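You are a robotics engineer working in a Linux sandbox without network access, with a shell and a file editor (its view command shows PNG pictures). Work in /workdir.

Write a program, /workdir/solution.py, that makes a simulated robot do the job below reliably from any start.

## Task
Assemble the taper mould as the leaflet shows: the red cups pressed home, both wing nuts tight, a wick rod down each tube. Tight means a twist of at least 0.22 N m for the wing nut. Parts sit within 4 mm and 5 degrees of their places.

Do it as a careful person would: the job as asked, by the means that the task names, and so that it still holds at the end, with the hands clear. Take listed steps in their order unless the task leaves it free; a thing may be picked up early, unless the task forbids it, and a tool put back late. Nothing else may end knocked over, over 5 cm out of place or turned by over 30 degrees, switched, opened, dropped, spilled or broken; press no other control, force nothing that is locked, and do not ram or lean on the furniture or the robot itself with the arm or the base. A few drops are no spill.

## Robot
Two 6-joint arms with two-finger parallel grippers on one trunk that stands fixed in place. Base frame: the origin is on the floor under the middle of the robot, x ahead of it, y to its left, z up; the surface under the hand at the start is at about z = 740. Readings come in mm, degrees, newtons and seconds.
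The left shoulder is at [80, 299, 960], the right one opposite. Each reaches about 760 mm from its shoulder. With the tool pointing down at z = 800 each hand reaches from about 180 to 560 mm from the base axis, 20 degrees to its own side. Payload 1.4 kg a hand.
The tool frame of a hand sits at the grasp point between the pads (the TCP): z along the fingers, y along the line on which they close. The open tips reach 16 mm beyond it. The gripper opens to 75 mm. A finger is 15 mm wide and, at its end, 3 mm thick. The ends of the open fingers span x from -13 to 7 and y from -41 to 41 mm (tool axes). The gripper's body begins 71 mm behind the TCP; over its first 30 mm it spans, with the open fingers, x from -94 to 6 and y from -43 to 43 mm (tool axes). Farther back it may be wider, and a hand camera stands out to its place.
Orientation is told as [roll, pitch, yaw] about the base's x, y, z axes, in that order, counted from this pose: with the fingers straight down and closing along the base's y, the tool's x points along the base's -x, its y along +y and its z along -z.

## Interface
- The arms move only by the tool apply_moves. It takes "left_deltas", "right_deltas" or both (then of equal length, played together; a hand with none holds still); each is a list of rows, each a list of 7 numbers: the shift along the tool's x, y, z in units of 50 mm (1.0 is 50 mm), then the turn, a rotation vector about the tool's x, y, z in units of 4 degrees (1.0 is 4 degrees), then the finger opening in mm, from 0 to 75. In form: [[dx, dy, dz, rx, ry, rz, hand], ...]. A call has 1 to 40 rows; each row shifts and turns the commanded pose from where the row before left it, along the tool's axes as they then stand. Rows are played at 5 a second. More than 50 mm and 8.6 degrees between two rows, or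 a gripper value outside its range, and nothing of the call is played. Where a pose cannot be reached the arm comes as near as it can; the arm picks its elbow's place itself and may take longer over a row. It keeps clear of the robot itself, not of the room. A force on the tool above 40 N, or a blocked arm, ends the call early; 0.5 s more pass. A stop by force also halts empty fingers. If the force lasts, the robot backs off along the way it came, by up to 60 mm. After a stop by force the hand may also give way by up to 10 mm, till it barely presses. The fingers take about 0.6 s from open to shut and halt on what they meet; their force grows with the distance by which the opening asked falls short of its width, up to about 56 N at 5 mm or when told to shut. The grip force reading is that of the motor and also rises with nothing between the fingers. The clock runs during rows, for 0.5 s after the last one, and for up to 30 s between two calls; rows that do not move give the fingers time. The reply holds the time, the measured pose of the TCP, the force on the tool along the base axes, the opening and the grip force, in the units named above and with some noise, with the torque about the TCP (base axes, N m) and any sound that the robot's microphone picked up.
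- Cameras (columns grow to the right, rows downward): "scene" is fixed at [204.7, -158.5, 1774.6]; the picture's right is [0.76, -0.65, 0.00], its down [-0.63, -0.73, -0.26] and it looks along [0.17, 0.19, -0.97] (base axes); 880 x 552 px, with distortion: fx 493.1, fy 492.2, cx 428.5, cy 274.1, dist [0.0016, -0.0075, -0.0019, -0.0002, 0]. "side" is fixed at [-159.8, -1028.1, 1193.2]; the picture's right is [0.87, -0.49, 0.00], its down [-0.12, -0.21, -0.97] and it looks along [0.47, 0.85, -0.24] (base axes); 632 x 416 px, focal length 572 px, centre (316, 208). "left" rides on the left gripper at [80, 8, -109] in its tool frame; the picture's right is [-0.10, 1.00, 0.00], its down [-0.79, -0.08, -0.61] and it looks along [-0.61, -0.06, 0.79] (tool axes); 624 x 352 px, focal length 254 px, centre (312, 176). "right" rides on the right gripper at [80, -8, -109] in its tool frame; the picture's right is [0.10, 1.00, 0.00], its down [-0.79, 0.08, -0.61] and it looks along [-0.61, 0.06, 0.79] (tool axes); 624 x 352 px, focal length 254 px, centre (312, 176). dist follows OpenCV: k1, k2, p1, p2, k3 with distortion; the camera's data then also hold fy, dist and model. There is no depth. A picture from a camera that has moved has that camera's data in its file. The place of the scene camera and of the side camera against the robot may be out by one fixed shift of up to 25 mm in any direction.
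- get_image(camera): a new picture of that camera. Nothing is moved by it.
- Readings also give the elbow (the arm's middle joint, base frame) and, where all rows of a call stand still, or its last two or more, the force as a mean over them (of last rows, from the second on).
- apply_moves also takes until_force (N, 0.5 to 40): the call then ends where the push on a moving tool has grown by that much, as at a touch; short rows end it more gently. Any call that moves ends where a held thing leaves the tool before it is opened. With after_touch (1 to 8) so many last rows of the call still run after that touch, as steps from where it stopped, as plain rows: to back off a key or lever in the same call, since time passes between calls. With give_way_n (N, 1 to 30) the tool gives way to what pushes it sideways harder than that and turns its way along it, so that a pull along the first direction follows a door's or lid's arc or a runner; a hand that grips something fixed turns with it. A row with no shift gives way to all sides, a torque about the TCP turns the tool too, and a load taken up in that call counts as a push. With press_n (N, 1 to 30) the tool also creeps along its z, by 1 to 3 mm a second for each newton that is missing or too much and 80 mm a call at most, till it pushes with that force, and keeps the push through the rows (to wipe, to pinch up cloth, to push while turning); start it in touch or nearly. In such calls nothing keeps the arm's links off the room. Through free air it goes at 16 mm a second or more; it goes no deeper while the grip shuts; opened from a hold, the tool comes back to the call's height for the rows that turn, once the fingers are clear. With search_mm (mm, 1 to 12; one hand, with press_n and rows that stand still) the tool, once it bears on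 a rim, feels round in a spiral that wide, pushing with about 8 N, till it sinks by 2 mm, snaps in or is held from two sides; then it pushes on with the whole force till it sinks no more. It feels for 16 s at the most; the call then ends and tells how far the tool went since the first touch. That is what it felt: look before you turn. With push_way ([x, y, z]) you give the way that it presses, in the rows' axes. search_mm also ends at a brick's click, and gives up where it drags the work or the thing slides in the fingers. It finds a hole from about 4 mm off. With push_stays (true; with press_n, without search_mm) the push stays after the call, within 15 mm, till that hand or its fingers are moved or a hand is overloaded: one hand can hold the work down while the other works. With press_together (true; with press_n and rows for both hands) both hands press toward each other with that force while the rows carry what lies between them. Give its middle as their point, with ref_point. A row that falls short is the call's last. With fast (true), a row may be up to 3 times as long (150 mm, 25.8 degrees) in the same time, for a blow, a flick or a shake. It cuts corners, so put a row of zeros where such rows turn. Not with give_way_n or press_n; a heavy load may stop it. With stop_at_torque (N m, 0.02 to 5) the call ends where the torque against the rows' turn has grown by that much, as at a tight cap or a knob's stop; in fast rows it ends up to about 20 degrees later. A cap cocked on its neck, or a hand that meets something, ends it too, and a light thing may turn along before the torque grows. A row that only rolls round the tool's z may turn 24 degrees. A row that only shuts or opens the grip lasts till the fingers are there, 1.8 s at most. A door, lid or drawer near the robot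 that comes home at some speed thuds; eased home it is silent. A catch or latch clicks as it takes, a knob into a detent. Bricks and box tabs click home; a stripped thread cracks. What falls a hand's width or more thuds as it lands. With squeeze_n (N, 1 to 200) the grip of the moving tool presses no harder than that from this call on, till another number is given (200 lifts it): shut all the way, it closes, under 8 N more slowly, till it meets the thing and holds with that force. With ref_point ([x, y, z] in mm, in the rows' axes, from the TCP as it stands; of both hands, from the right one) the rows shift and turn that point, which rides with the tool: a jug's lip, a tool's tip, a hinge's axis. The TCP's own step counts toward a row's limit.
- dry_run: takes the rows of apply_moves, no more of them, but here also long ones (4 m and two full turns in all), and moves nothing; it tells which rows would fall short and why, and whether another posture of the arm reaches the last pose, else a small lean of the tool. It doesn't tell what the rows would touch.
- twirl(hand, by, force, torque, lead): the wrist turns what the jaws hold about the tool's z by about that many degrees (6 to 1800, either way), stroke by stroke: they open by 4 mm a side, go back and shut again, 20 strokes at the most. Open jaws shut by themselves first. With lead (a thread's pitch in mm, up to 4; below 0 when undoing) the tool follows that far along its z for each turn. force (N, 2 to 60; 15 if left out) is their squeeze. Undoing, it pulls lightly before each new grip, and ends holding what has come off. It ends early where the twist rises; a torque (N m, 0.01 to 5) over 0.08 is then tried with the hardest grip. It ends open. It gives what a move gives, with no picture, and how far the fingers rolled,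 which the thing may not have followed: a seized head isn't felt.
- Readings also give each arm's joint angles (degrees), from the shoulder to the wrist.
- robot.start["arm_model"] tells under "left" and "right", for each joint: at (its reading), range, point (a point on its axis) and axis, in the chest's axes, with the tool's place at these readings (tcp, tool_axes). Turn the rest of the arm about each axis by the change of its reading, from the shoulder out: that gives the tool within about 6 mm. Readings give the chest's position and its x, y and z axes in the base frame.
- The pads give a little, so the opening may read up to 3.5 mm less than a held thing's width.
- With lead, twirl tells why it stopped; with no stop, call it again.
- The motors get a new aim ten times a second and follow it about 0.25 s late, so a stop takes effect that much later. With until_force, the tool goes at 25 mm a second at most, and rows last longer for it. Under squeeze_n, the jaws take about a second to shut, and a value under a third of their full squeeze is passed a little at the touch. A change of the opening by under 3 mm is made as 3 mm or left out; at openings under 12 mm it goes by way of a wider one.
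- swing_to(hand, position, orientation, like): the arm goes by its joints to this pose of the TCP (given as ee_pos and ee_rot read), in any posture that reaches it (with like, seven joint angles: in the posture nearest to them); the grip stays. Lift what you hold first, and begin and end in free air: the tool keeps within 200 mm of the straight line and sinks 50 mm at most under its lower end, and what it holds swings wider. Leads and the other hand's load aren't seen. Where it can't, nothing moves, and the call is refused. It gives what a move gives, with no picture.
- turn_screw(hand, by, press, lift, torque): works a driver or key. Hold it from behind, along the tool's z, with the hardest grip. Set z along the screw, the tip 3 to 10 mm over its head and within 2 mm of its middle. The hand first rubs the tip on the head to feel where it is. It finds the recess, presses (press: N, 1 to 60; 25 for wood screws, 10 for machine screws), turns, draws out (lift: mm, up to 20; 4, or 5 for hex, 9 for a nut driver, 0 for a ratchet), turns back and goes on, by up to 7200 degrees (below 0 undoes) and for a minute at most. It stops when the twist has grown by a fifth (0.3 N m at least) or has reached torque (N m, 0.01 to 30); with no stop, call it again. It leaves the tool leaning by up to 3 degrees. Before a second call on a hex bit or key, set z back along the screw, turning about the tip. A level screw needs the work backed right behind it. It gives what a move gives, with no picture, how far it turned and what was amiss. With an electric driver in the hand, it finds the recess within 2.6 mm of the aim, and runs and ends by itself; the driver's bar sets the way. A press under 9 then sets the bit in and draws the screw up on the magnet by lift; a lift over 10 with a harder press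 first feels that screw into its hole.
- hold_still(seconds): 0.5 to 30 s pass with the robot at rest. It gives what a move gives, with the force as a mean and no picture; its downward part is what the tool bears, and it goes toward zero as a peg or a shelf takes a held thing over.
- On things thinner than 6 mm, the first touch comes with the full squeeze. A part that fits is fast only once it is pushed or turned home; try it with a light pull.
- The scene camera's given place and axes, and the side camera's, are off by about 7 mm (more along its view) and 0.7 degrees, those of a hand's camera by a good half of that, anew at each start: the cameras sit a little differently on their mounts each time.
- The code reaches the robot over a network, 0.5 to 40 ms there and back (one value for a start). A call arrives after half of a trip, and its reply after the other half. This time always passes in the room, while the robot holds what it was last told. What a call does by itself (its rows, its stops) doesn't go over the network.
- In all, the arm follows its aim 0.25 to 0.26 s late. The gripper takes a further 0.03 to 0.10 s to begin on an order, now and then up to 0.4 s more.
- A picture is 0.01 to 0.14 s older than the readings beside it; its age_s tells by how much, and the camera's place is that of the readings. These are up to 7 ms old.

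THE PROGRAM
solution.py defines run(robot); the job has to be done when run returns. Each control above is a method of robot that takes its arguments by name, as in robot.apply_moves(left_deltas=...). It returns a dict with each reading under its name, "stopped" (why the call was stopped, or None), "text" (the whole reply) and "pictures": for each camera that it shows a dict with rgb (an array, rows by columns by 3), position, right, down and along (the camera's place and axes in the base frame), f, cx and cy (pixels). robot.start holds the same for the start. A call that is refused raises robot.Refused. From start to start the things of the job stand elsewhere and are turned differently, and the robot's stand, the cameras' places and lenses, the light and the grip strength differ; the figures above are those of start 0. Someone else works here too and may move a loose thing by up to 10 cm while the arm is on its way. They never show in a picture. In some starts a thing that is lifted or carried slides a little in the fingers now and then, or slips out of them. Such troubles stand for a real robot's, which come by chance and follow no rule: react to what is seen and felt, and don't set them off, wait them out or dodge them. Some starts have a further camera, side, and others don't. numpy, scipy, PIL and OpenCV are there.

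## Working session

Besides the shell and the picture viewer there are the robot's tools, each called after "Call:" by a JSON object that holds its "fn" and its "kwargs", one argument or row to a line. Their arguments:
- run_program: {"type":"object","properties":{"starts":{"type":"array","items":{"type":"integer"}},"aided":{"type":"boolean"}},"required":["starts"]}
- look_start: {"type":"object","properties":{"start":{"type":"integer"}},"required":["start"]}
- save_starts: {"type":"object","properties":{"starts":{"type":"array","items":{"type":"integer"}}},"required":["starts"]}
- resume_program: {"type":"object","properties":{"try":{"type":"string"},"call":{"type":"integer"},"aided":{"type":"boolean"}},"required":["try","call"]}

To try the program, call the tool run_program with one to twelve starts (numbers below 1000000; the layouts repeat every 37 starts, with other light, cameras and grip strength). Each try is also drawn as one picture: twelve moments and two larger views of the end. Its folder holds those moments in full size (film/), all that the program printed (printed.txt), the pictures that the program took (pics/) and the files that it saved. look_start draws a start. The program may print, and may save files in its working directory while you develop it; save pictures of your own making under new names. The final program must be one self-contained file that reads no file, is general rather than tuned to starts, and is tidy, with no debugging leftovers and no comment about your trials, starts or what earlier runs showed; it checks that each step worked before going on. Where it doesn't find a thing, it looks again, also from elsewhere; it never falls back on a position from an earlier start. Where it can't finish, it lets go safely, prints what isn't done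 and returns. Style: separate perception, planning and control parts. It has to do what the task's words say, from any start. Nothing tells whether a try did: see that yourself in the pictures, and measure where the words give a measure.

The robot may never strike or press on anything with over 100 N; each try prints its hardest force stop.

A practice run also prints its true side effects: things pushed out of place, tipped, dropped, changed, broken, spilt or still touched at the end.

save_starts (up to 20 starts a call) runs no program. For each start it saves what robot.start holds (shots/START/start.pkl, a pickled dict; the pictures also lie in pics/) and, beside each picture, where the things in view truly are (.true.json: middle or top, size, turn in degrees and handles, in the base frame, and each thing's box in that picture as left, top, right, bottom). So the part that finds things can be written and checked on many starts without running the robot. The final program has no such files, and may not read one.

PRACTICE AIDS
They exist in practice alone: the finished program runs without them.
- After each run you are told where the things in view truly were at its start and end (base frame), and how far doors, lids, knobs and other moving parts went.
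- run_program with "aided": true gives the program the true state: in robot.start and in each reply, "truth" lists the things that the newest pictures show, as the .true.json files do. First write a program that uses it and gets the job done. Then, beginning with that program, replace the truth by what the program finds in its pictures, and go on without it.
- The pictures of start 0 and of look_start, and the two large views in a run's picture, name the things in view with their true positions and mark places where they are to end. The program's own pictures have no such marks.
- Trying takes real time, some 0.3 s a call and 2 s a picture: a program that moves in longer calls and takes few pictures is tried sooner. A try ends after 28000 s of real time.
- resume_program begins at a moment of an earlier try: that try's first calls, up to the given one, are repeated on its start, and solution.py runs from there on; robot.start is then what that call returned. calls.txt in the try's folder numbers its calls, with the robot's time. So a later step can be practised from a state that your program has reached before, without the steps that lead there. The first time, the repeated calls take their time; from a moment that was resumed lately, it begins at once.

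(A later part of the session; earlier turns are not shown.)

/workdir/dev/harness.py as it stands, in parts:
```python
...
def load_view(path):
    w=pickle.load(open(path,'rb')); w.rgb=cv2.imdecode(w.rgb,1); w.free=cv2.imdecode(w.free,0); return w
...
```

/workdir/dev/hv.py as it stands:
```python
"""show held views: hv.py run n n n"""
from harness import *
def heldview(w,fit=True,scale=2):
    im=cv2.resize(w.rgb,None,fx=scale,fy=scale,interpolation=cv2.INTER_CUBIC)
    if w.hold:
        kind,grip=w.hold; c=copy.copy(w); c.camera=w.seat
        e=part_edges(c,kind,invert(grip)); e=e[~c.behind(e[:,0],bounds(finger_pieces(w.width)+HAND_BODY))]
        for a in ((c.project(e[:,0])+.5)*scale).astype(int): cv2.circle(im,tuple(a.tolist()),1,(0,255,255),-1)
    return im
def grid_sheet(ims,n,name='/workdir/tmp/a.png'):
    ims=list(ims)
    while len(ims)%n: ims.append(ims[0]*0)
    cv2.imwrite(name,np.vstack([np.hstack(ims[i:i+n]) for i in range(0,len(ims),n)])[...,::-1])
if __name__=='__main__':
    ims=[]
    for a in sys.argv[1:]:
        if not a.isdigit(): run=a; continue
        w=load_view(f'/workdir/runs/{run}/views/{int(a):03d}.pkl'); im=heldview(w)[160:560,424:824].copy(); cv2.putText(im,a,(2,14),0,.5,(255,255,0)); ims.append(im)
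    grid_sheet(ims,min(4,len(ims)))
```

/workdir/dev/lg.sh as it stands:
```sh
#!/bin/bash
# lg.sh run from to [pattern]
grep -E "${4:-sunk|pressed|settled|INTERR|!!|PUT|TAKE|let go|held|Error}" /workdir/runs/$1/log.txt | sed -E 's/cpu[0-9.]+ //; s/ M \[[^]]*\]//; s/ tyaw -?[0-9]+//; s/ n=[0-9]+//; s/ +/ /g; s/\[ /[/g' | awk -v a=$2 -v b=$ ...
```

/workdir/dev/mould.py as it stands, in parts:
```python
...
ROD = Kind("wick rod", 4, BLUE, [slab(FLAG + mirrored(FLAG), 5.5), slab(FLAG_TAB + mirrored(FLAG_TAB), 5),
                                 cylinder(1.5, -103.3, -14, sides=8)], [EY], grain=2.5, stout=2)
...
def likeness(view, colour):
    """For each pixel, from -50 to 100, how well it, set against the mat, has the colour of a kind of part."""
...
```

```bash
cd /workdir/dev; cat src/d_edges.py | sed -n 1,240p
```

```text
# ======================================================================================================
# Perception: pictures and edges
# ======================================================================================================
# An edge list is an array (n, 3, 3): for each sample its point, its direction (the inside lies to the left
# as seen from the camera), and the weights of log R, G, B whose sum rises from the inside to the outside.


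def screened(points, eyes, screens):
    """Whether boxes, given by their bounds, stand between the points and the eyes."""
    way = eyes - points
    way = np.where(abs(way) < 1e-9, 1e-9, way)
    shares = (screens - points[..., None, None, :]) / way[:, None, None]
    enter, leave = shares.min(2).max(2), shares.max(2).min(2)
    return ((leave > enter) & (enter * norm(way)[:, None] > 3) & (enter < 1)).any(1)


class View:
    """A picture with its camera, and a mask of the pixels that nothing of the robot hides."""

    def __init__(self, picture, frame=np.eye(4)):
        self.rgb = picture["rgb"]
        self.focal = np.array([picture["f"], picture.get("fy", picture["f"])])
        self.centre = np.array([picture["cx"], picture["cy"]]) - 0.5
        self.distortion = picture.get("dist")
        u, _, vt = np.linalg.svd(np.stack([picture["right"], picture["down"], picture["along"]], 1))
        self.camera = frame @ pose(u @ vt, picture["position"])
        self.size = np.array(self.rgb.shape[1::-1])
        self.free = np.ones(self.rgb.shape[:2], np.uint8)
        self.mat_colour, self.likenesses = None, {}

    def depth(self, points):
        return (points - pos(self.camera)) @ axis_of(self.camera)

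    def scale(self, points):
        """Pixels for each mm at these points."""
        return self.focal[0] / np.maximum(self.depth(points), 1)

    def _lens_shift(self, flat):
        if self.distortion is None:
            return 0
        k1, k2, p1, p2, k3 = self.distortion
        a, b = flat[..., 0], flat[..., 1]
        r2 = np.minimum(a * a + b * b, 2)
        slant = np.stack([2 * p1 * a * b + p2 * (r2 + 2 * a * a), p1 * (r2 + 2 * b * b) + 2 * p2 * a * b], -1)
        return flat * (r2 * (k1 + r2 * (k2 + r2 * k3)))[..., None] + slant

    def lens_shift_at(self, pixel):
        return self._lens_shift((pixel - self.centre) / self.focal) * self.focal

    def project(self, points):
        local = (points - pos(self.camera)) @ rot(self.camera)
        flat = local[..., :2] / np.maximum(local[..., 2:], 1)
        return (flat + self._lens_shift(flat)) * self.focal + self.centre

    def ray(self, pixels):
        flat = (pixels - self.centre) / self.focal
        flat = flat - self._lens_shift(flat)
        return np.concatenate([flat, np.ones_like(flat[..., :1])], -1) @ rot(self.camera).T

    def at_height(self, pixels, height):
        ray = self.ray(pixels)
        return pos(self.camera) + ray * (height - pos(self.camera)[2]) / np.minimum(ray[..., 2:], -1e-3)

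    def sample(self, image, pixels):
        column, row = np.moveaxis(np.clip(pixels + 0.5, 0, self.size - 1).astype(int), -1, 0)
        return image[row, column]

    def shows_pixels(self, pixels):
        return ((pixels > 2) & (pixels < self.size - 3)).all(-1) & (self.sample(self.free, pixels) > 0)

    def shows(self, points):
        return (self.depth(points) > 20) & self.shows_pixels(self.project(points))

    def behind(self, points, screens):
        return screened(points, pos(self.camera), screens)

    def paint(self, image, pieces, value, margin=0):
        """Fills the outlines of convex pieces into an image."""
        for piece in pieces:
            depths = self.depth(piece) - 8
            if depths.min() < 0 < depths.max():
                front, back = grid(np.flatnonzero(depths > 0), np.flatnonzero(depths <= 0))
                share = depths[front] / (depths[front] - depths[back])
                piece = np.r_[piece[depths > 0], piece[front] + share[:, None] * (piece[back] - piece[front])]
            if depths.max() > 0:
                outline = cv2.convexHull((np.clip(self.project(piece), -3e4, 3e4) * 8).astype(np.int32))
                cv2.fillConvexPoly(image, outline, value, shift=3)
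                if margin:
                    cv2.polylines(image, [outline], True, value, 2 * margin, shift=3)
        return image

    def hide(self, pieces, margin=3):
        self.paint(self.free, pieces, 0, margin)

    def cue(self, contrast, blur=0.0):
        """How much each pixel looks like the inside of an edge with this contrast."""
        image = np.log(self.rgb + np.float32(12)) @ -np.float32(contrast)
        return cv2.GaussianBlur(image, (0, 0), blur) if blur else image


def path_edges(points, contrast, spacing, trim=0.0):
    """Samples along a polyline, but for a stretch at each corner."""
    edges = [np.zeros((0, 3, 3))]
    for a, b in zip(points[:-1], points[1:]):
        length, way = norm(b - a) - 2 * trim, unit(b - a)
        count = max(1, int(length / spacing))
        places = a + (trim + (np.arange(count) + 0.5) / count * length)[:, None] * way
        edges.append(np.stack(np.broadcast_arrays(places, way, contrast), 1))
    return np.concatenate(edges)


def circle_edges(centre, radius, contrast, count=24):
    angles = np.arange(count) * 2 * np.pi / count
    return np.stack(np.broadcast_arrays(centre + radius * heading(angles), heading(angles + np.pi / 2), contrast), 1)


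def moved_edges(frame, edges):
    return np.stack([carry(frame, edges[:, 0]), edges[:, 1] @ rot(frame).T, edges[:, 2]], 1)


def silhouette_edges(view, pieces, contrast, spacing=2.5):
    """Samples along the outline that a set of convex pieces has in a view."""
    outlines, edges = [], []
    for piece in pieces:
        pixels = view.project(piece).astype(np.float32)
        order = cv2.convexHull(pixels, clockwise=True, returnPoints=False)[:, 0]
        ring, flat = piece[np.r_[order, order[0]]], pixels[np.r_[order, order[0]]]
        run = np.r_[0, np.cumsum(norm(np.diff(flat, axis=0)))]
        stations = np.linspace(0, run[-1], int(np.clip(run[-1] / spacing, 8, 120)), endpoint=False)
        side = np.minimum(np.searchsorted(run, stations, "right") - 1, len(order) - 1)
        share = ((stations - run[side]) / (run[side + 1] - run[side] + 1e-9))[:, None]
        way = ring[side + 1] - ring[side]
        edges.append(np.stack(np.broadcast_arrays(ring[side] + share * way, unit(way), contrast), 1))
        outlines.append(flat)
    for i, own in enumerate(edges):
        pixels = view.project(own[:, 0])
        for flat in outlines[:i] + outlines[i + 1:]:
            way = unit(np.diff(flat, axis=0))
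            offset = pixels[:, None] - flat[:-1]
            outside = (offset[..., 1] * way[:, 0] - offset[..., 0] * way[:, 1]).max(1) > 0.7
            own, pixels = own[outside], pixels[outside]
        edges[i] = own
    return np.concatenate(edges)


def search_edges(view, edges, reach):
    """Looks for each edge within some pixels; gives the pixels found, the normals, and the steps' heights."""
    pixels = view.project(edges[:, 0])
    along = unit(view.project(edges[:, 0] + 0.1 * edges[:, 1]) - pixels)
    normals = np.stack([-along[:, 1], along[:, 0]], 1)
    offsets = np.arange(-reach - 3, reach + 3.01, 0.5)
    lines = pixels[:, None] + offsets[:, None] * normals[:, None]
    strips = [cv2.remap(view.rgb, (lines + k * along[:, None]).astype(np.float32), None, cv2.INTER_LINEAR,
                        borderMode=cv2.BORDER_REPLICATE) for k in (-1, 0, 1)]
    profile = np.mean(strips, 0, dtype=np.float32)
    cue = np.einsum("nsc,nc->ns", np.log(profile + 12), edges[:, 2])
    steps = cue[:, 9:-3] - cue[:, 3:-9]
    best = np.argmax(np.minimum(steps, 1.2) * (1 - 0.5 * (offsets[6:-6] / reach) ** 2), 1)
    rows, near = np.arange(len(edges)), np.arange(-4, 5)
    light = profile[rows[:, None], best[:, None] + 6 + near] ** 2.2
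    inside, outside = light[:, 0], light[:, -1]
    own_share = (outside * inside).sum(1) / ((inside * inside).sum(1) + 1e-6)
    by_colour = abs(edges[:, 2].sum(1)) < 1e-6
    change = outside - inside * np.where(by_colour, own_share, 1)[:, None]
    slope = np.einsum("nkc,nc->nk", light[:, 2:] - light[:, :-2], change)
    slope = np.maximum(slope - 0.4 * slope.max(1, keepdims=True), 0) + 1e-9
    found = pixels + (offsets[best + 6] + 0.5 * (slope @ near[1:-1]) / slope.sum(1))[:, None] * normals
    return found, normals, steps[rows, best] * view.shows_pixels(found)


@dataclass
class Fit:
    """A pose found from edges: how well they fix it, and how many of those in sight were found there."""

    frame: np.ndarray
    information: np.ndarray
    found: int = 0
    sought: int = 0
    surprise: float = 0.0

    @property
    def share(self):
        return self.found / max(self.sought, 1)


def fit_pose(views, outline, start, doubt, reaches, guess=None):
    """Moves a frame till the edges that outline(view, frame) gives lie on those in the pictures.

    The frame is believed to be near start, with the covariance doubt.
    """
    fit, prior = Fit(start if guess is None else guess, np.zeros((6, 6))), np.linalg.inv(doubt)
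    for reach in reaches:
        matches, fit.sought = [], 0
        for view in views:
            edges = outline(view, fit.frame)
            edges = edges[view.shows(edges[:, 0])]
            fit.sought += len(edges)
            if len(edges):
                pixels, normals, steps = search_edges(view, edges, reach)
                seen = steps > 0.15
                matches.append((view, carry(invert(fit.frame), edges[seen, 0]), pixels[seen], normals[seen]))
        if not matches:
            fit.found = 0
            break
        tolerance = max(0.6, reach / 4)
        for _ in range(3):
            errors, slopes = map(np.concatenate, zip(*(edge_equations(fit.frame, *match) for match in matches)))
            weighted = slopes.T / (1 + (errors / tolerance) ** 2) ** 2 / tolerance ** 2
            fit.information, fit.found = weighted @ slopes, int((abs(errors) < 1).sum())
            pull = weighted @ errors + prior @ difference(start, fit.frame)
            fit.frame = nudged(fit.frame, np.linalg.solve(fit.information + prior, pull))
    step = difference(fit.frame, start)
    fit.surprise = step @ prior @ step
    return fit


def edge_equations(frame, view, local_points, pixels, normals):
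    points = carry(frame, local_points)
    seen = (points - pos(view.camera)) @ rot(view.camera)
    depth, across = np.maximum(seen[:, 2:], 1), normals * view.focal
    slopes = np.c_[across / depth, -(across * seen[:, :2]).sum(1, keepdims=True) / depth ** 2] @ rot(view.camera).T
    return ((pixels - view.project(points)) * normals).sum(1), np.c_[slopes, np.cross(points - pos(frame), slopes)]


def fit_camera(views, outline, start, doubt, reaches, guess=None):
    """Finds the camera's pose from the edges of fixed things, which outline(view) gives."""
    for view in views:
        view.camera = start
    guess = None if guess is None else start @ invert(guess) @ start
    edges = {view: outline(view) for view in views}
    fit = fit_pose(views, lambda view, frame: moved_edges(frame @ invert(start), edges[view]), start, doubt, reaches,
                   guess)
    fit.frame = start @ invert(fit.frame) @ start
    return fit


def spread(shift, angle, frame=np.eye(4)):
    """A pose's covariance from its deviations in mm and degrees along a frame's axes."""
    axes = np.kron(np.eye(2), rot(frame))
    return axes @ np.diag(np.r_[np.ones(3) * shift, np.ones(3) * angle * DEG] ** 2) @ axes.T
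```

```bash
cd /workdir/dev; grep -h "confirm wing" ../runs/026_*/log.txt ../runs/025_*/log.txt | sed -E 's/ +/ /g; s/.*yaw ([-0-9]+) ev ([-0-9. ]+) nut \[ ?[-0-9.]+ [-0-9.]+ ([0-9.]+) ?\].*err \[ ?([-0-9.]+) ([-0-9.]+) ([-0-9.]+) ?\] ttilt ([0-9]+) tyaw (-?[0-9]+).*/\2 \3 \6 t\7/' | sort -k3,3n | awk '{printf "%s; ", $0} NR>70{exit}' | cut -c1-2600; echo; grep -h "confirm wing" ../runs/026_*/log.txt ../runs/025_*/log.txt | wc -l; n=$(grep -n "confirm wing" ../runs/026_start119/log.txt | awk '/ttilt [12][0-9] /{print $2; exit}'); echo $n; W=190 ./lg.sh 026_start119 $((n-32)) $((n+14)) 'sunk|INTERR|!!|PUT|TAKE|let go|held|confirm|LOSE|SEARCH|took|stirred|TURN|stroke'
```

```text
1.00 0.56 0.11 871. -5. t26; 1.00 0.57 0.28 870. -6. t25; 1.00 0.61 0.29 868.3 -7.7 t25; 1.00 0.59 0.31 869.4 -6.6 t25; 1.00 0.61 0.31 870.2 -5.8 t25; 1.00 0.55 0.32 870. -6. t25; 1.00 0.63 0.32 870. -6. t25; 1.00 0.63 0.32 871. -5. t25; 1.00 0.63 0.32 871. -5. t25; 1.00 0.65 0.32 870.2 -5.8 t25; 1.00 0.65 0.32 871. -5. t24; 1.00 0.59 0.33 871. -5. t25; 1.00 0.61 0.33 870. -6. t25; 1.00 0.62 0.33 868.6 -7.4 t25; 1.00 0.64 0.33 870.4 -5.6 t25; 1.00 0.63 0.35 869.9 -6.1 t25; 1.00 0.55 0.36 869.7 -6.3 t25; 1.00 0.60 0.36 870.1 -5.9 t25; 1.00 0.62 0.36 870.2 -5.8 t26; 1.00 0.63 0.38 870.2 -5.8 t25; 1.00 0.64 0.40 870.2 -5.8 t25; 1.00 0.57 0.41 869.9 -6.1 t25; 1.00 0.75 0.74 869.9 -1.1 t0; 1.00 0.67 0.77 869.8 -1.2 t0; 1.00 0.66 0.78 870.4 -0.6 t0; 1.00 0.70 0.79 870. -1. t0; 0.98 0.52 0.80 863.3 0.3 t0; 1.00 0.71 0.81 870.5 -0.5 t0; 1.00 0.68 0.82 869.9 -1.1 t0; 0.98 0.48 0.83 863.8 0.8 t0; 1.00 0.79 0.83 869.9 -1.1 t0; 1.00 0.65 0.84 870.5 -0.5 t0; 1.00 0.61 0.85 869.9 -1.1 t0; 1.00 0.61 0.85 870.1 -0.9 t0; 1.00 0.55 0.86 863.5 0.5 t0; 1.00 0.74 0.86 870.3 -0.7 t0; 1.00 0.79 0.86 870.9 -0.1 t0; 1.00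 0.84 0.86 870.1 -0.9 t0; 1.00 0.62 0.87 870.3 -0.7 t0; 1.00 0.64 0.87 870.1 -0.9 t0; 1.00 0.83 0.87 870.3 -0.7 t0; 1.00 0.66 0.88 870. -1. t0; 1.00 0.71 0.88 870.3 -0.7 t0; 1.00 0.80 0.88 870.2 -0.8 t0; 1.00 0.85 0.88 870.5 -0.5 t0; 0.99 0.50 0.89 863.3 0.3 t0; 1.00 0.59 0.89 870.7 0.7 t0; 1.00 0.60 0.89 870.5 -0.5 t0; 1.00 0.64 0.89 869.9 -1.1 t0; 1.00 0.70 0.89 870. -1. t0; 1.00 0.70 0.89 870.6 -0.4 t0; 1.00 0.71 0.89 870.1 -0.9 t0; 1.00 0.71 0.89 870.7 -0.3 t0; 1.00 0.77 0.89 870.7 -0.3 t0; 1.00 0.86 0.89 870.7 -0.3 t0; 0.98 0.49 0.90 863.3 0.3 t0; 0.99 0.59 0.90 863.8 0.8 t0; 0.99 0.62 0.90 863.5 0.5 t0; 1.00 0.51 0.90 863.3 0.3 t0; 1.00 0.74 0.90 870.6 -0.4 t0; 1.00 0.78 0.90 871. 0. t0; 1.00 0.79 0.90 870.6 -0.4 t0; 1.00 0.84 0.90 870.2 -0.8 t0; 0.99 0.54 0.91 863.6 0.6 t0; 1.00 0.52 0.91 870.3 -0.7 t0; 1.00 0.53 0.91 869.8 -1.2 t0; 1.00 0.65 0.91 870.6 -0.4 t0; 1.00 0.66 0.91 870.6 -0.4 t0; 1.00 0.67 0.91 870.6 -0.4 t0; 1.00 0.71 0.91 870. -1. t0; 1.00 0.77 0.91 870.1 -0.9 t0; 

131
661
 630 1409 sunk [-0.3 -0.9 3.2] tcp [-125.8 8.3 775.3] sl 43 F [-0.3 2.4 0.8] w 36.7 g 22
 631 1410 let go nut [-119.6 14.9 766.9] tilt 32 err [0.4 1.9 3.9] ttilt 0 tcp [-125.8 8.3 775.3] sl 43 F [-0.3 1.7 -0.3] w 47.7 g 0
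 633 1418 TAKE right nut [-120.4 14.1 763.4] tilt 0 err [-0.4 1.1 0.4] ttilt 0 cost 1.2 slant 8 open 54
 641 1434 sunk [6.4 6.7 0.5] tcp [-115.1 18.4 767.7] sl 7 F [-0.9 -0.9 4.2] w 54.2 g 0
 642 1436 took tcp [-115.8 19.4 767.7] sl 7 F [-1.2 -1.8 3.9] w 36.9 g 21
 643 1436 look149 r 27/37 s2 m[0. 0. 0.] hf 74/84 s0 d[0.1 -0. 0.7 -0.2 0.5 0.2] held nut [-119.7 13.8 761.4] tilt 3 err [0.3 0.8 -2.6] ttilt 0
 644 1437 PUT 0 cost 0.1 [0. -132. 866.] slant 10
 646 1440 LOSE nut [117. 148.1 760.4] tilt 95
 646 1440 look150 r 149/175 s5 m[-0. -0.4 0.1] hf 77/85 s1 d[0.5 -0. -0.6 0.3 0.1 -0.7] held nut [4.1 -128.8 887.2] tilt 2 err [1.1 1.2 -0.8] ttilt 5
 651 1449 look151 r 145/172 s4 m[-0.2 -0.2 0.5] hf 76/86 s4 d[0. -0. 0. 0. 0. 0.] held nut [2.9 -131.1 880.2] tilt 1 err [0.9 -0.1 -0.8] ttilt 0
 656 1458 look152 r 139/159 s1 m[-0. -0.1 0.2] hf 76/90 s1 d[0. -0. 0. 0. 0. 0.] held nut [2.9 -131.4 875.7] tilt 23 err [-0.1 -0.4 -0.3] ttilt 24
 657 1461 sunk [13.8 4.7 -4.3] tcp [19.8 -126.2 873. ] sl 40 F [-2.1 -0.9 6.1] w 34.0 g 25
 658 1461 look153 r 53/66 s12 m[0.5 0.2 1. ] hf 15/90 s1 d[-1. 0. -0.5 -0.1 0. 0.2] held nut [13.4 -127.7 864.9] tilt 4 err [10.4 2.3 -11.1] ttilt 26
 659 1464 let go nut [13.4 -127.7 864.9] tilt 4 err [10.4 2.3 -11.1] ttilt 26 tcp [20. -125.3 874.2] sl 40 F [0.2 -0.3 0.2] w 48.0 g 0
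 661 1465 confirm wing nut yaw 150 ev 1.00 0.56 0.11 nut [0. -132. 871.] tilt 0 err [-3. -2. -5.] ttilt 26
 661 1465 TURN right lean 0 cost 0.6
 663 1469 confirm wing nut yaw 147 ev 1.00 0.62 0.36 nut [0. -132. 870.2] tilt 0 err [-3. -2. -5.8] ttilt 26
 665 1474 INTERR Trying again: something is in the hand's way.
 667 1477 TURN right lean 0 cost 0.6
 669 1479 confirm wing nut yaw 146 ev 1.00 0.65 0.32 nut [0. -132. 870.2] tilt 0 err [-3. -2. -5.8] ttilt 25
 670 1481 INTERR Trying again: something is in the hand's way.
 672 1485 TURN right lean 0 cost 0.6
 674 1486 confirm wing nut yaw 130 ev 1.00 0.64 0.40 nut [0. -132. 870.2] tilt 0 err [-3. -2. -5.8] ttilt 25
```

```bash
cd /workdir/dev; W=170 ./lg.sh 026_start135 660 1180 'INTERR|!!|PUT|TAKE|let go|confirm wick|LOSE|SEARCH|took|RIDD' | sed -E 's/ F \[[^]]*\]//; s/Trying again: //; s/; the commanded pose is now the measured one//' | grep -v "INTERR stopped" | head -100
```

```text
 662 1596 took tcp [-99.8 -312.4 861.1] sl 45 w 5.5 g 21
 664 1599 PUT 3 cost inf [0. 78. 874.] slant 45
 664 1599 RIDDANCE cost 7.8 [-132.6 -177.5 767.7] slant 50
 669 1611 let go rod [-100. -146.2 768.2] tilt 89 err [-1. -0.2 6.2] ttilt 82 tcp [-136.2 -182.1 778.2] sl 50 w 15.4 g 0
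 671 1620 TAKE right rod [-99.8 -146.3 755.8] tilt 90 err [4.2 -5.3 -0.2] ttilt 90 cost 18.1 slant 45 open 46
 673 1625 LOSE rod [-99.8 -146.3 755.8] tilt 90 err [4.2 -5.3 -0.2] ttilt 90
 673 1625 INTERR the part isn't where it was.
 676 1634 TAKE left rod [-150. -211.6 755.8] tilt 90 cost 18.0 slant 45 open 46
 683 1650 took tcp [-135.6 -161.3 768.5] sl 46 w 26.8 g 17
 685 1652 PUT 1w cost 13.1 [0. -26. 874.] slant 45
 686 1656 !! stopped in row 12 (left hand): the held thing left the tool
 687 1657 LOSE rod [-54.7 -125.9 862.3] tilt 48
 690 1668 TAKE right rod [73.2 -405.9 755.8] tilt 90 cost 28.4 slant 12 open 46
 692 1672 LOSE rod [73.2 -405.9 755.8] tilt 90
 692 1672 INTERR the part isn't where it was.
 694 1676 SEARCH wick rod
 696 1681 TAKE right rod [-101.8 -125.4 755.7] tilt 90 cost 29.3 slant 36 open 46
 698 1690 INTERR the part lies otherwise than it seemed.
 700 1694 TAKE right rod [-26.2 -320.2 809.9] tilt 0 err [-0.2 -0.2 -0.1] ttilt 1 cost 12.1 slant 38 open 29
 709 1713 took tcp [-26.9 -324.6 867.6] sl 36 w 5.2 g 49
 711 1716 PUT 0w cost 10.7 [-0. -78. 874.] slant 36
 732 1777 let go rod [-1.1 -78.2 827.4] tilt 1 err [-0.1 0.8 -0.6] ttilt 0 tcp [-3.8 -78.8 884.6] sl 36 w 15.4 g 0
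 734 1778 confirm wick rod yaw 29 ev 1.00 0.83 0.95 rod [0. -78. 827.7] tilt 0 err [1. 1. -0.3] ttilt 0
 735 1785 TAKE left rod [0. -78. 827.7] tilt 0 err [1. 1. -0.3] ttilt 0 cost 2.8 slant 38 open 36
 737 1790 confirm wick rod yaw 30 ev 1.00 0.89 0.78 rod [0. -78. 827.7] tilt 0 err [1. 1. -0.3] ttilt 0
 743 1802 LOSE rod [0. -78. 827.7] tilt 0 err [0. -0. -0.3] ttilt 0
 743 1802 INTERR the fingers shut to 22.3 mm on the wick rod.
 745 1806 TAKE left rod [-12.3 -122.2 767.7] tilt 90 err [5.7 -11.2 -11.3] ttilt 114 cost 16.0 slant 52 open 46
 755 1825 LOSE rod [-16.3 -116.5 767.5] tilt 90 err [1.7 -5.5 -11.5] ttilt 114
 755 1825 INTERR the fingers shut to 0.0 mm on the wick rod.
 757 1828 SEARCH wick rod
 766 1856 TAKE left rod [-14.7 -130.7 767.7] tilt 90 err [3.3 -19.7 -11.3] ttilt 114 cost 15.7 slant 53 open 46
 776 1875 LOSE rod [-20.8 -124.1 767.5] tilt 90 err [-2.8 -13.1 -11.5] ttilt 114
 776 1875 INTERR the fingers shut to 0.0 mm on the wick rod.
 778 1878 SEARCH wick rod
 785 1906 TAKE left rod [-98.5 -115.2 755.5] tilt 90 cost 31.4 slant 36 open 48
 793 1924 took tcp [-58.4 -125.8 769.7] sl 36 w 30.4 g 17
 795 1926 PUT Nonew cost 27.0 [-120. -32.8 756.2] slant 36
 800 1939 let go rod [-116.9 12.1 755.9] tilt 90 tcp [-117.6 -28.1 770.2] sl 37 w 42.1 g 0
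 802 1948 TAKE right rod [-116.9 12.1 755.8] tilt 90 cost 18.2 slant 45 open 46
 804 1954 INTERR the part lies otherwise than it seemed.
 807 1958 TAKE right rod [-139.3 10.4 755.7] tilt 90 cost 29.5 slant 0 open 46
 809 1964 INTERR the part lies otherwise than it seemed.
 811 1968 TAKE right rod [-114.2 17.4 755.8] tilt 90 cost 18.2 slant 45 open 46
 820 1987 took tcp [-115.7 -34. 768.6] sl 46 w 30.8 g 18
 822 1989 PUT 0w cost 13.1 [0. -78. 874.] slant 44
 824 1996 LOSE rod [123.3 58.1 755.8] tilt 90
 841 2045 !! stopped in row 8 (right hand): the held thing left the tool heard: thud
 842 2047 LOSE rod [-4.6 -73. 840.6] tilt 2 err [-5.6 7. 12.6] ttilt 0
 843 2048 SEARCH wick rod
 846 2056 LOSE rod [-100.9 -135. 755.9] tilt 90
 900 2214 TAKE right rod [43.9 -319.7 809.1] tilt 0 err [-2.1 0.3 -0.9] ttilt 1 cost 12.1 slant 38 open 29
 909 2233 took tcp [44.5 -326.5 864.6] sl 37 w 5.2 g 20
 911 2235 PUT 1w cost 11.8 [0. -26. 874.] slant 37
 927 2264 let go rod [1.9 -23.9 830.2] tilt 1 err [1.9 3.1 2.2] ttilt 0 tcp [-3.4 -29.6 885. ] sl 38 w 15.4 g 0
 929 2266 confirm wick rod yaw 44 ev 1.00 0.79 0.74 rod [0. -26. 827.7] tilt 0 err [0. 1. -0.3] ttilt 0
 930 2273 TAKE left rod [0. -26. 827.7] tilt 0 err [0. 1. -0.3] ttilt 0 cost 2.2 slant 30 open 36
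 932 2278 confirm wick rod yaw 44 ev 1.00 0.89 0.84 rod [0. -26. 827.7] tilt 0 err [0. 1. -0.3] ttilt 0
 938 2291 LOSE rod [0. -26. 827.7] tilt 0 err [-1. 1. -0.3] ttilt 0
 938 2291 INTERR the fingers shut to 22.2 mm on the wick rod.
 940 2294 SEARCH wick rod
 942 2299 LOSE rod [187.9 32.9 755.7] tilt 90
 996 2461 TAKE right rod [10. -242.4 755.5] tilt 90 err [1. -0.4 -0.5] ttilt 90 cost 28.4 slant 12 open 48
 998 2466 LOSE rod [346.5 -251.1 742.7] tilt 90
1005 2479 took tcp [24.3 -200.2 769.5] sl 12 w 30.8 g 20
1007 2481 PUT Nonew cost 25.6 [-113.9 -194.6 756.4] slant 12
1012 2491 let go rod [-90.2 -234. 756. ] tilt 90 err [0.8 1. -0. ] ttilt 90 tcp [-112.3 -194.9 769.9] sl 12 w 41.7 g 0
1013 2493 SEARCH wick rod
1062 2627 TAKE left rod [-91. -235. 756.2] tilt 90 err [-0. -0. 0.2] ttilt 90 cost 16.1 slant 53 open 46
1071 2647 took tcp [-115.7 -187.7 768. ] sl 53 w 29.1 g 19
1073 2648 PUT 2w cost 11.1 [0. 26. 874.] slant 37
1091 2691 let go rod [1. 24.8 829.4] tilt 1 err [2. -0.2 1.4] ttilt 0 tcp [-8.8 16.1 882.8] sl 38 w 40.0 g 0
1093 2693 confirm wick rod yaw 137 ev 1.00 0.85 0.89 rod [0. 26. 827.7] tilt 0 err [1. 1. -0.3] ttilt 0
1093 2693 TAKE left rod [0. 26. 827.7] tilt 0 err [1. 1. -0.3] ttilt 0 cost 0.8 slant 23 open 22
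1095 2698 confirm wick rod yaw 136 ev 1.00 0.81 0.85 rod [0. 26. 827.7] tilt 0 err [1. 1. -0.3] ttilt 0
1100 2711 took tcp [-2.7 29.3 886.4] sl 22 w 5.5 g 21
1102 2715 PUT 3 cost 0.4 [0. 78. 874.] slant 22
1104 2718 LOSE rod [143.2 -324.9 764.6] tilt 90
1104 2718 LOSE rod [142.5 -303.9 755.7] tilt 90
1117 2744 let go rod [2.2 77.7 829.6] tilt 1 err [2.2 -0.3 1.6] ttilt 0 tcp [-2.6 77.4 888.3] sl 23 w 15.4 g 0
1119 2746 LOSE rod [234. -393.7 742.7] tilt 90
1119 2746 LOSE rod [226.8 -291.3 742.7] tilt 90
1119 2746 LOSE rod [189.7 -251.1 755.7] tilt 90
1119 2746 LOSE rod [193.4 -305.9 755.7] tilt 90
1119 2746 confirm wick rod yaw 1 ev 1.00 1.00 0.79 rod [0. 78. 827.7] tilt 0 err [0. 0. -0.3] ttilt 0
1120 2755 TAKE right rod [113.8 -319. 809.8] tilt 0 err [-2.2 2. -0.2] ttilt 1 cost 13.1 slant 38 open 41
1122 2759 LOSE rod [113.3 -249.8 755.7] tilt 90
1122 2759 LOSE rod [89.5 -136.1 765. ] tilt 90
1122 2759 LOSE rod [211.5 -276. 742.8] tilt 90
1122 2759 LOSE rod [149.2 -219.9 755.8] tilt 90
1122 2759 LOSE rod [142.7 -302. 755.8] tilt 90
1122 2759 LOSE rod [170.8 -117.6 755.7] tilt 90
1129 2774 took tcp [110.2 -322.6 867.7] sl 38 w 5.5 g 21
1130 2774 LOSE rod [276.8 -174.2 742.7] tilt 90
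1131 2777 PUT 1w cost 10.5 [0. -26. 874.] slant 38
1157 2870 INTERR the wick rod doesn't go in.
1159 2873 PUT 1w cost 10.5 [0. -26. 874.] slant 38
1162 2878 INTERR something is in the hand's way.
1164 2883 PUT 1w cost 10.5 [0. -26. 874.] slant 38
1167 2888 INTERR something is in the hand's way.
```

```bash
cd /workdir/dev; grep -E "look[0-9]+" ../runs/026_start135/log.txt | awk '$1==1119 || $1==1122 || $1==754 || $1==747|| $1==845 || $1==690' | cut -c1-60; cat > vw.py <<'EOF'
"""vw.py run n n ... [colour]: whole views, with the likeness mask"""
from harness import *
from hv import grid_sheet
ims=[]; col=None
for a in sys.argv[1:]:
    if a in('BLUE','BRASS','RED','BRIGHT'): col=globals()[a]; continue
    if not a.isdigit(): run=a; continue
    w=load_view(f'/workdir/runs/{run}/views/{int(a):03d}.pkl'); im=w.rgb.copy(); cv2.putText(im,a,(2,14),0,.5,(255,255,0)); ims.append(im)
    if col is not None:
        m=(w.rgb//2).copy(); m[likeness(w,col)>0]=(255,0,255); m[w.free==0]//=2; ims.append(m)
grid_sheet(ims,2)
EOF
sed -n '/^def strain/,/^def /p;/^def crowding/,/^def /p' src/h_clearance.py; grep -n "def solve" -A22 src/c_kinematics.py
```

```text
 747 1809   look155 l 107/154 s1 m[ 0.   0.1 -0.1] cpu0.4 n=
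1119 2746   look266 l 152/176 s17 m[0.3 1.1 0.2] cpu3.0 n=00
1122 2759   look267 r 231/266 s2 m[ 0.1 -0.   0.3] cpu0.5 n=
def strain(model, joints):
    """A cost for postures near the ends of the arm's reach; infinite beyond them."""
    both = np.stack([joints, joints + model.joint_errors(joints, 0.0)])
    margin = np.minimum(both - JOINT_LOW, JOINT_HIGH - both).min((0, -1))
    margin, bend = np.minimum(margin - 3 * DEG, 70 * DEG - abs(joints[..., 4])), joints[..., 2] + np.pi / 2
    costs = np.maximum(1 - np.minimum(margin, bend - SAFE_BEND) / (12 * DEG), 0) ** 2 + LAST_RESORT * (bend < SAFE_BEND)
    return np.where((margin > 0) & (bend > LEAST_BEND), costs, np.inf)


def crowding(gaps):
def crowding(gaps):
    costs = 2 * np.maximum((GOOD_GAP - gaps) / (GOOD_GAP - SAFE_GAP), 0) ** 2 + LAST_RESORT * (gaps < SAFE_GAP)
    return np.where(gaps > LEAST_GAP, costs, np.inf)


def slant(tools):
119:    def solve(self, tool):
120-        """The joint readings at which the tool truly has these poses, and the stretch that is left."""
121-        joints, stretch = inverse(invert(self.shoulder()) @ tool)
122-        return joints - self.joint_errors(joints, 0.0), stretch
123-
124-    def _camera_slopes(self, joints, sides):
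125-        steps = np.diag(self.SPREAD * 1e-3)
126-        moved = self.camera(joints[..., None, :], sides[..., None, :], self.values + steps)
127-        change = difference(moved, self.camera(joints, sides)[..., None, :, :]) / np.diag(steps)[:, None]
128-        return np.swapaxes(change, -1, -2)
129-
130-    def camera_doubt(self, joints, sides):
131-        slopes = self._camera_slopes(joints, sides)
132-        return slopes @ self.covariance @ slopes.T + self.UNEXPLAINED
133-
134-    def learn_seat(self, seat, information):
135-        self.seat_sightings.append((seat, information))
136-        self._refit()
137-
138-    def learn(self, joints, sides, camera, information):
139-        weight = np.linalg.solve(np.eye(6) + information @ self.UNEXPLAINED, information)
140-        self.sightings.append((joints, sides, camera, weight))
141-        del self.sightings[12:-48]
```

```bash
cd /workdir/dev; python3 vw.py 026_start135 BLUE 155 266 267; grep -n "LAST_RESORT\b" src/h_clearance.py | head -3; sed -n 1,20p src/h_clearance.py; sed -n '/^def route/,$p' src/h_clearance.py
```

```text
10:LAST_RESORT = 30.0  # the cost of going below a safe gap or a safe bend of the elbow
69:    costs = np.maximum(1 - np.minimum(margin, bend - SAFE_BEND) / (12 * DEG), 0) ** 2 + LAST_RESORT * (bend < SAFE_BEND)
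74:    costs = 2 * np.maximum((GOOD_GAP - gaps) / (GOOD_GAP - SAFE_GAP), 0) ** 2 + LAST_RESORT * (gaps < SAFE_GAP)
# ======================================================================================================
# Planning: reach, clearance and routes
# ======================================================================================================

TABLE = corners((-260, -900, 700), (700, 900, TABLE_TOP))
FLOORS = [TABLE, BOARD, BASE, BLOCK + 3 * EZ] + RESTS  # the fingers go down with a cup as it is pressed home
FIXTURES = [RACK] + POSTS + [cylinder(radius, MAT_TOP, top, (x, y), 8) for x, y, radius, top in PEGS]
LEAST_GAP, SAFE_GAP, GOOD_GAP, TRAVEL_GAP = 0.5, 3.0, 9.0, 14.0
LEAST_BEND, SAFE_BEND = 10 * DEG, 22 * DEG
LAST_RESORT = 30.0  # the cost of going below a safe gap or a safe bend of the elbow
FINGERTIP_BALL = 5.0  # only the balls of the fingertips are smaller than this


class Obstacles:
    """Convex pieces to keep clear of. The fingertips may come closer to the floors than to the others."""

    def __init__(self, pieces, floors=FLOORS):
        self.pieces = [(piece.min(0), piece.max(0), faces(piece).astype(np.float32), is_floor)
                       for group, is_floor in ((pieces, False), (floors, True)) for piece in group]

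def route(model, start, goal, opening, load, obstacles):
    """Joint readings that lead from one posture to another in an arch over everything."""
    count = int(np.clip(abs(goal - start).max() / (2.5 * DEG), 3, 48))
    direct, heights = np.linspace(start, goal, count), np.arange(0, 260, 12.0)
    postures = raised(direct[:, None] + 0 * heights[:, None], heights + 0 * direct[:, :1])
    gaps = obstacles.gaps(arm_balls(model, postures, opening, load))
    tight = gaps < np.minimum(TRAVEL_GAP, gaps.max(1, keepdims=True))
    needed = np.minimum((tight * (heights + heights[1])).max(1), heights[-1])
    arch = upper_hull(np.maximum(needed, np.maximum(np.r_[needed[1:], 0], np.r_[0, needed[:-1]])))
    climb, sink = np.arange(0, arch[0], 10), np.arange(0, arch[-1], 10)[::-1]
    return raised(direct[np.r_[0 * climb, np.arange(count), 0 * sink - 1].astype(int)], np.r_[climb, arch, sink])[1:]
```

View /workdir/tmp/a.png

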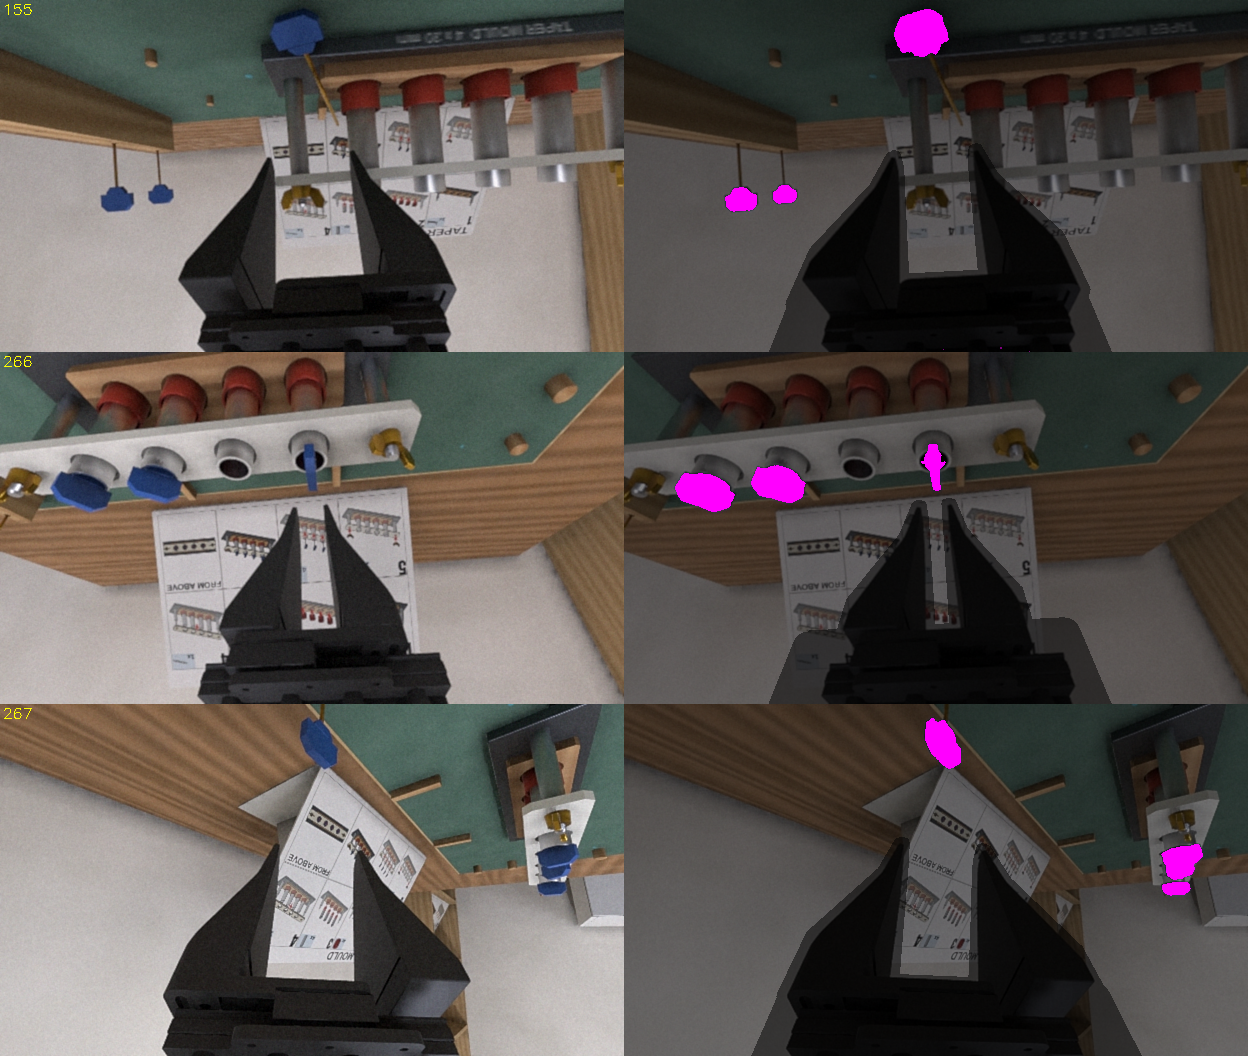

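```bash
cd /workdir/runs; for r in 023_* 024_* 025_* 026_*; do [ -f $r/log.txt ] || continue; awk -v r=$r '/TAKE/{k=$5; n[k]++; t++} /!!.*left the tool/{s=s" "k} END{printf "%s takes %d slips%s | ", substr(r,1,3) substr(r,10), t, s}' $r/log.txt; done; echo; for k in "cup" "tube" "guide plate"; do echo "$k:"; grep -h "confirm $k" 026_*/log.txt 025_*/log.txt | sed -E 's/ +/ /g; s/.*ev ([-0-9.]+) ([-0-9.]+) ([-0-9.]+).*/\3 \2 \1/' | sort -n | awk '{a[NR]=$0} END{for(i=1;i<=12&&i<=NR;i++)printf "%s; ",a[i]; print "... median",a[int(NR/2)],"n",NR}'; done; cd ../dev; python3 -c "
from mould import *
print(ROD.middle,ROD.radius,len(ROD.skin))"
```

```text
023117 takes 0 slips | 024111 takes 1 slips | 024112 takes 1 slips | 024113 takes 1 slips | 024114 takes 1 slips | 024117 takes 1 slips | 024118 takes 1 slips | 024119 takes 1 slips | 024122 takes 1 slips | 024124 takes 1 slips | 024127 takes 1 slips | 024145 takes 1 slips | 024146 takes 1 slips | 025111 takes 25 slips nut | 025112 takes 25 slips | 025113 takes 27 slips nut | 025114 takes 29 slips cup nut nut | 025117 takes 25 slips | 025118 takes 22 slips | 025119 takes 27 slips | 025122 takes 12 slips | 025124 takes 10 slips | 025127 takes 33 slips nut rod | 025145 takes 23 slips rod | 025146 takes 30 slips cup tube nut nut | 026112 takes 26 slips nut | 026113 takes 37 slips nut nut nut | 026114 takes 52 slips cup nut nut | 026115 takes 31 slips cup nut | 026116 takes 26 slips nut | 026118 takes 23 slips | 026119 takes 34 slips nut nut | 026124 takes 44 slips nut nut | 026135 takes 49 slips rod rod | 026136 takes 24 slips | 026143 takes 45 slips | 026144 takes 28 slips nut nut | 
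cup:
0.00 0.00 0.00; 0.39 0.84 0.94; 0.41 0.88 0.66; 0.42 0.85 0.59; 0.44 0.84 0.93; 0.47 0.85 1.00; 0.48 0.83 1.00; 0.48 0.89 1.00; 0.48 0.93 0.91; 0.49 0.78 0.79; 0.49 0.81 1.00; 0.49 0.87 0.92; ... median 0.59 0.90 1.00 n 116
tube:
0.05 0.00 0.00; 0.12 0.05 1.00; 0.24 0.00 0.00; 0.24 0.00 0.00; 0.26 0.00 0.00; 0.32 0.00 0.00; 0.42 0.00 0.00; 0.48 0.26 1.00; 0.53 0.27 1.00; 0.67 1.20 0.24; 0.69 1.20 0.79; 0.69 1.20 0.79; ... median 0.86 1.05 0.80 n 99
guide plate:
0.55 0.80 0.23; 0.62 0.30 0.38; 0.65 0.47 0.32; 0.65 0.73 0.69; 0.67 0.45 0.29; 0.67 0.48 0.34; 0.68 0.41 0.40; 0.68 0.45 0.38; 0.69 0.74 0.22; 0.70 0.29 0.32; 0.70 0.40 0.39; 0.70 0.51 0.40; ... median 0.70 0.40 0.39 n 23
[ 1.6015653e-08 -5.1184044e-09 -1.7765625e+01] 85.54752659597278 722
```

```bash
cd /workdir/dev; grep -h -E "look[0-9]+.*held rod" ../runs/026_start113/log.txt | awk '{print $3}' | tr '\n' ' '; echo; grep -h -E "look[0-9]+.*held rod" ../runs/026_start135/log.txt | awk '{print $3}' | tr '\n' ' '; python3 hv.py 026_start113 136 137 193 194 219 220 226 227 026_start135 $(grep -h -E "look[0-9]+.*held rod" ../runs/026_start135/log.txt | awk '$1>=1071 && $1<=1095 || ($1>820 && $1<835){print substr($3,5)}' | head -4 | tr '\n' ' ')
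```

```text
look136 look137 look138 look139 look140 look141 look142 look143 look144 look145 look146 look147 look148 look149 look150 look151 look176 look177 look178 look179 look180 look184 look185 look186 look187 look188 look192 look193 look194 look195 look196 look219 look220 look225 look226 look227 look228 
look138 look139 look143 look148 look149 look150 look151 look152 look166 look167 look172 look173 look174 look175 look199 look200 look201 look202 look203 look229 look230 look254 look255 look256 look257 look258 look261 look262 look263 look264 look265 look269 look270 look271 look272 look273 look274 look275 look276 look277 look294 look295 look296 look297 look298 look299 look300 look301 look302 look303 look304 look305 look306 look307 look331 look332 look333 look334 look335 look336 look337 look338 look339 look340 look343 look344 look345 look346 look347 look351 look352 look353 look354 look355 look356 look357 look358 look359 look360 look372 look373 look374 look375 look376 look379 look380 look381 look382 look383 
```

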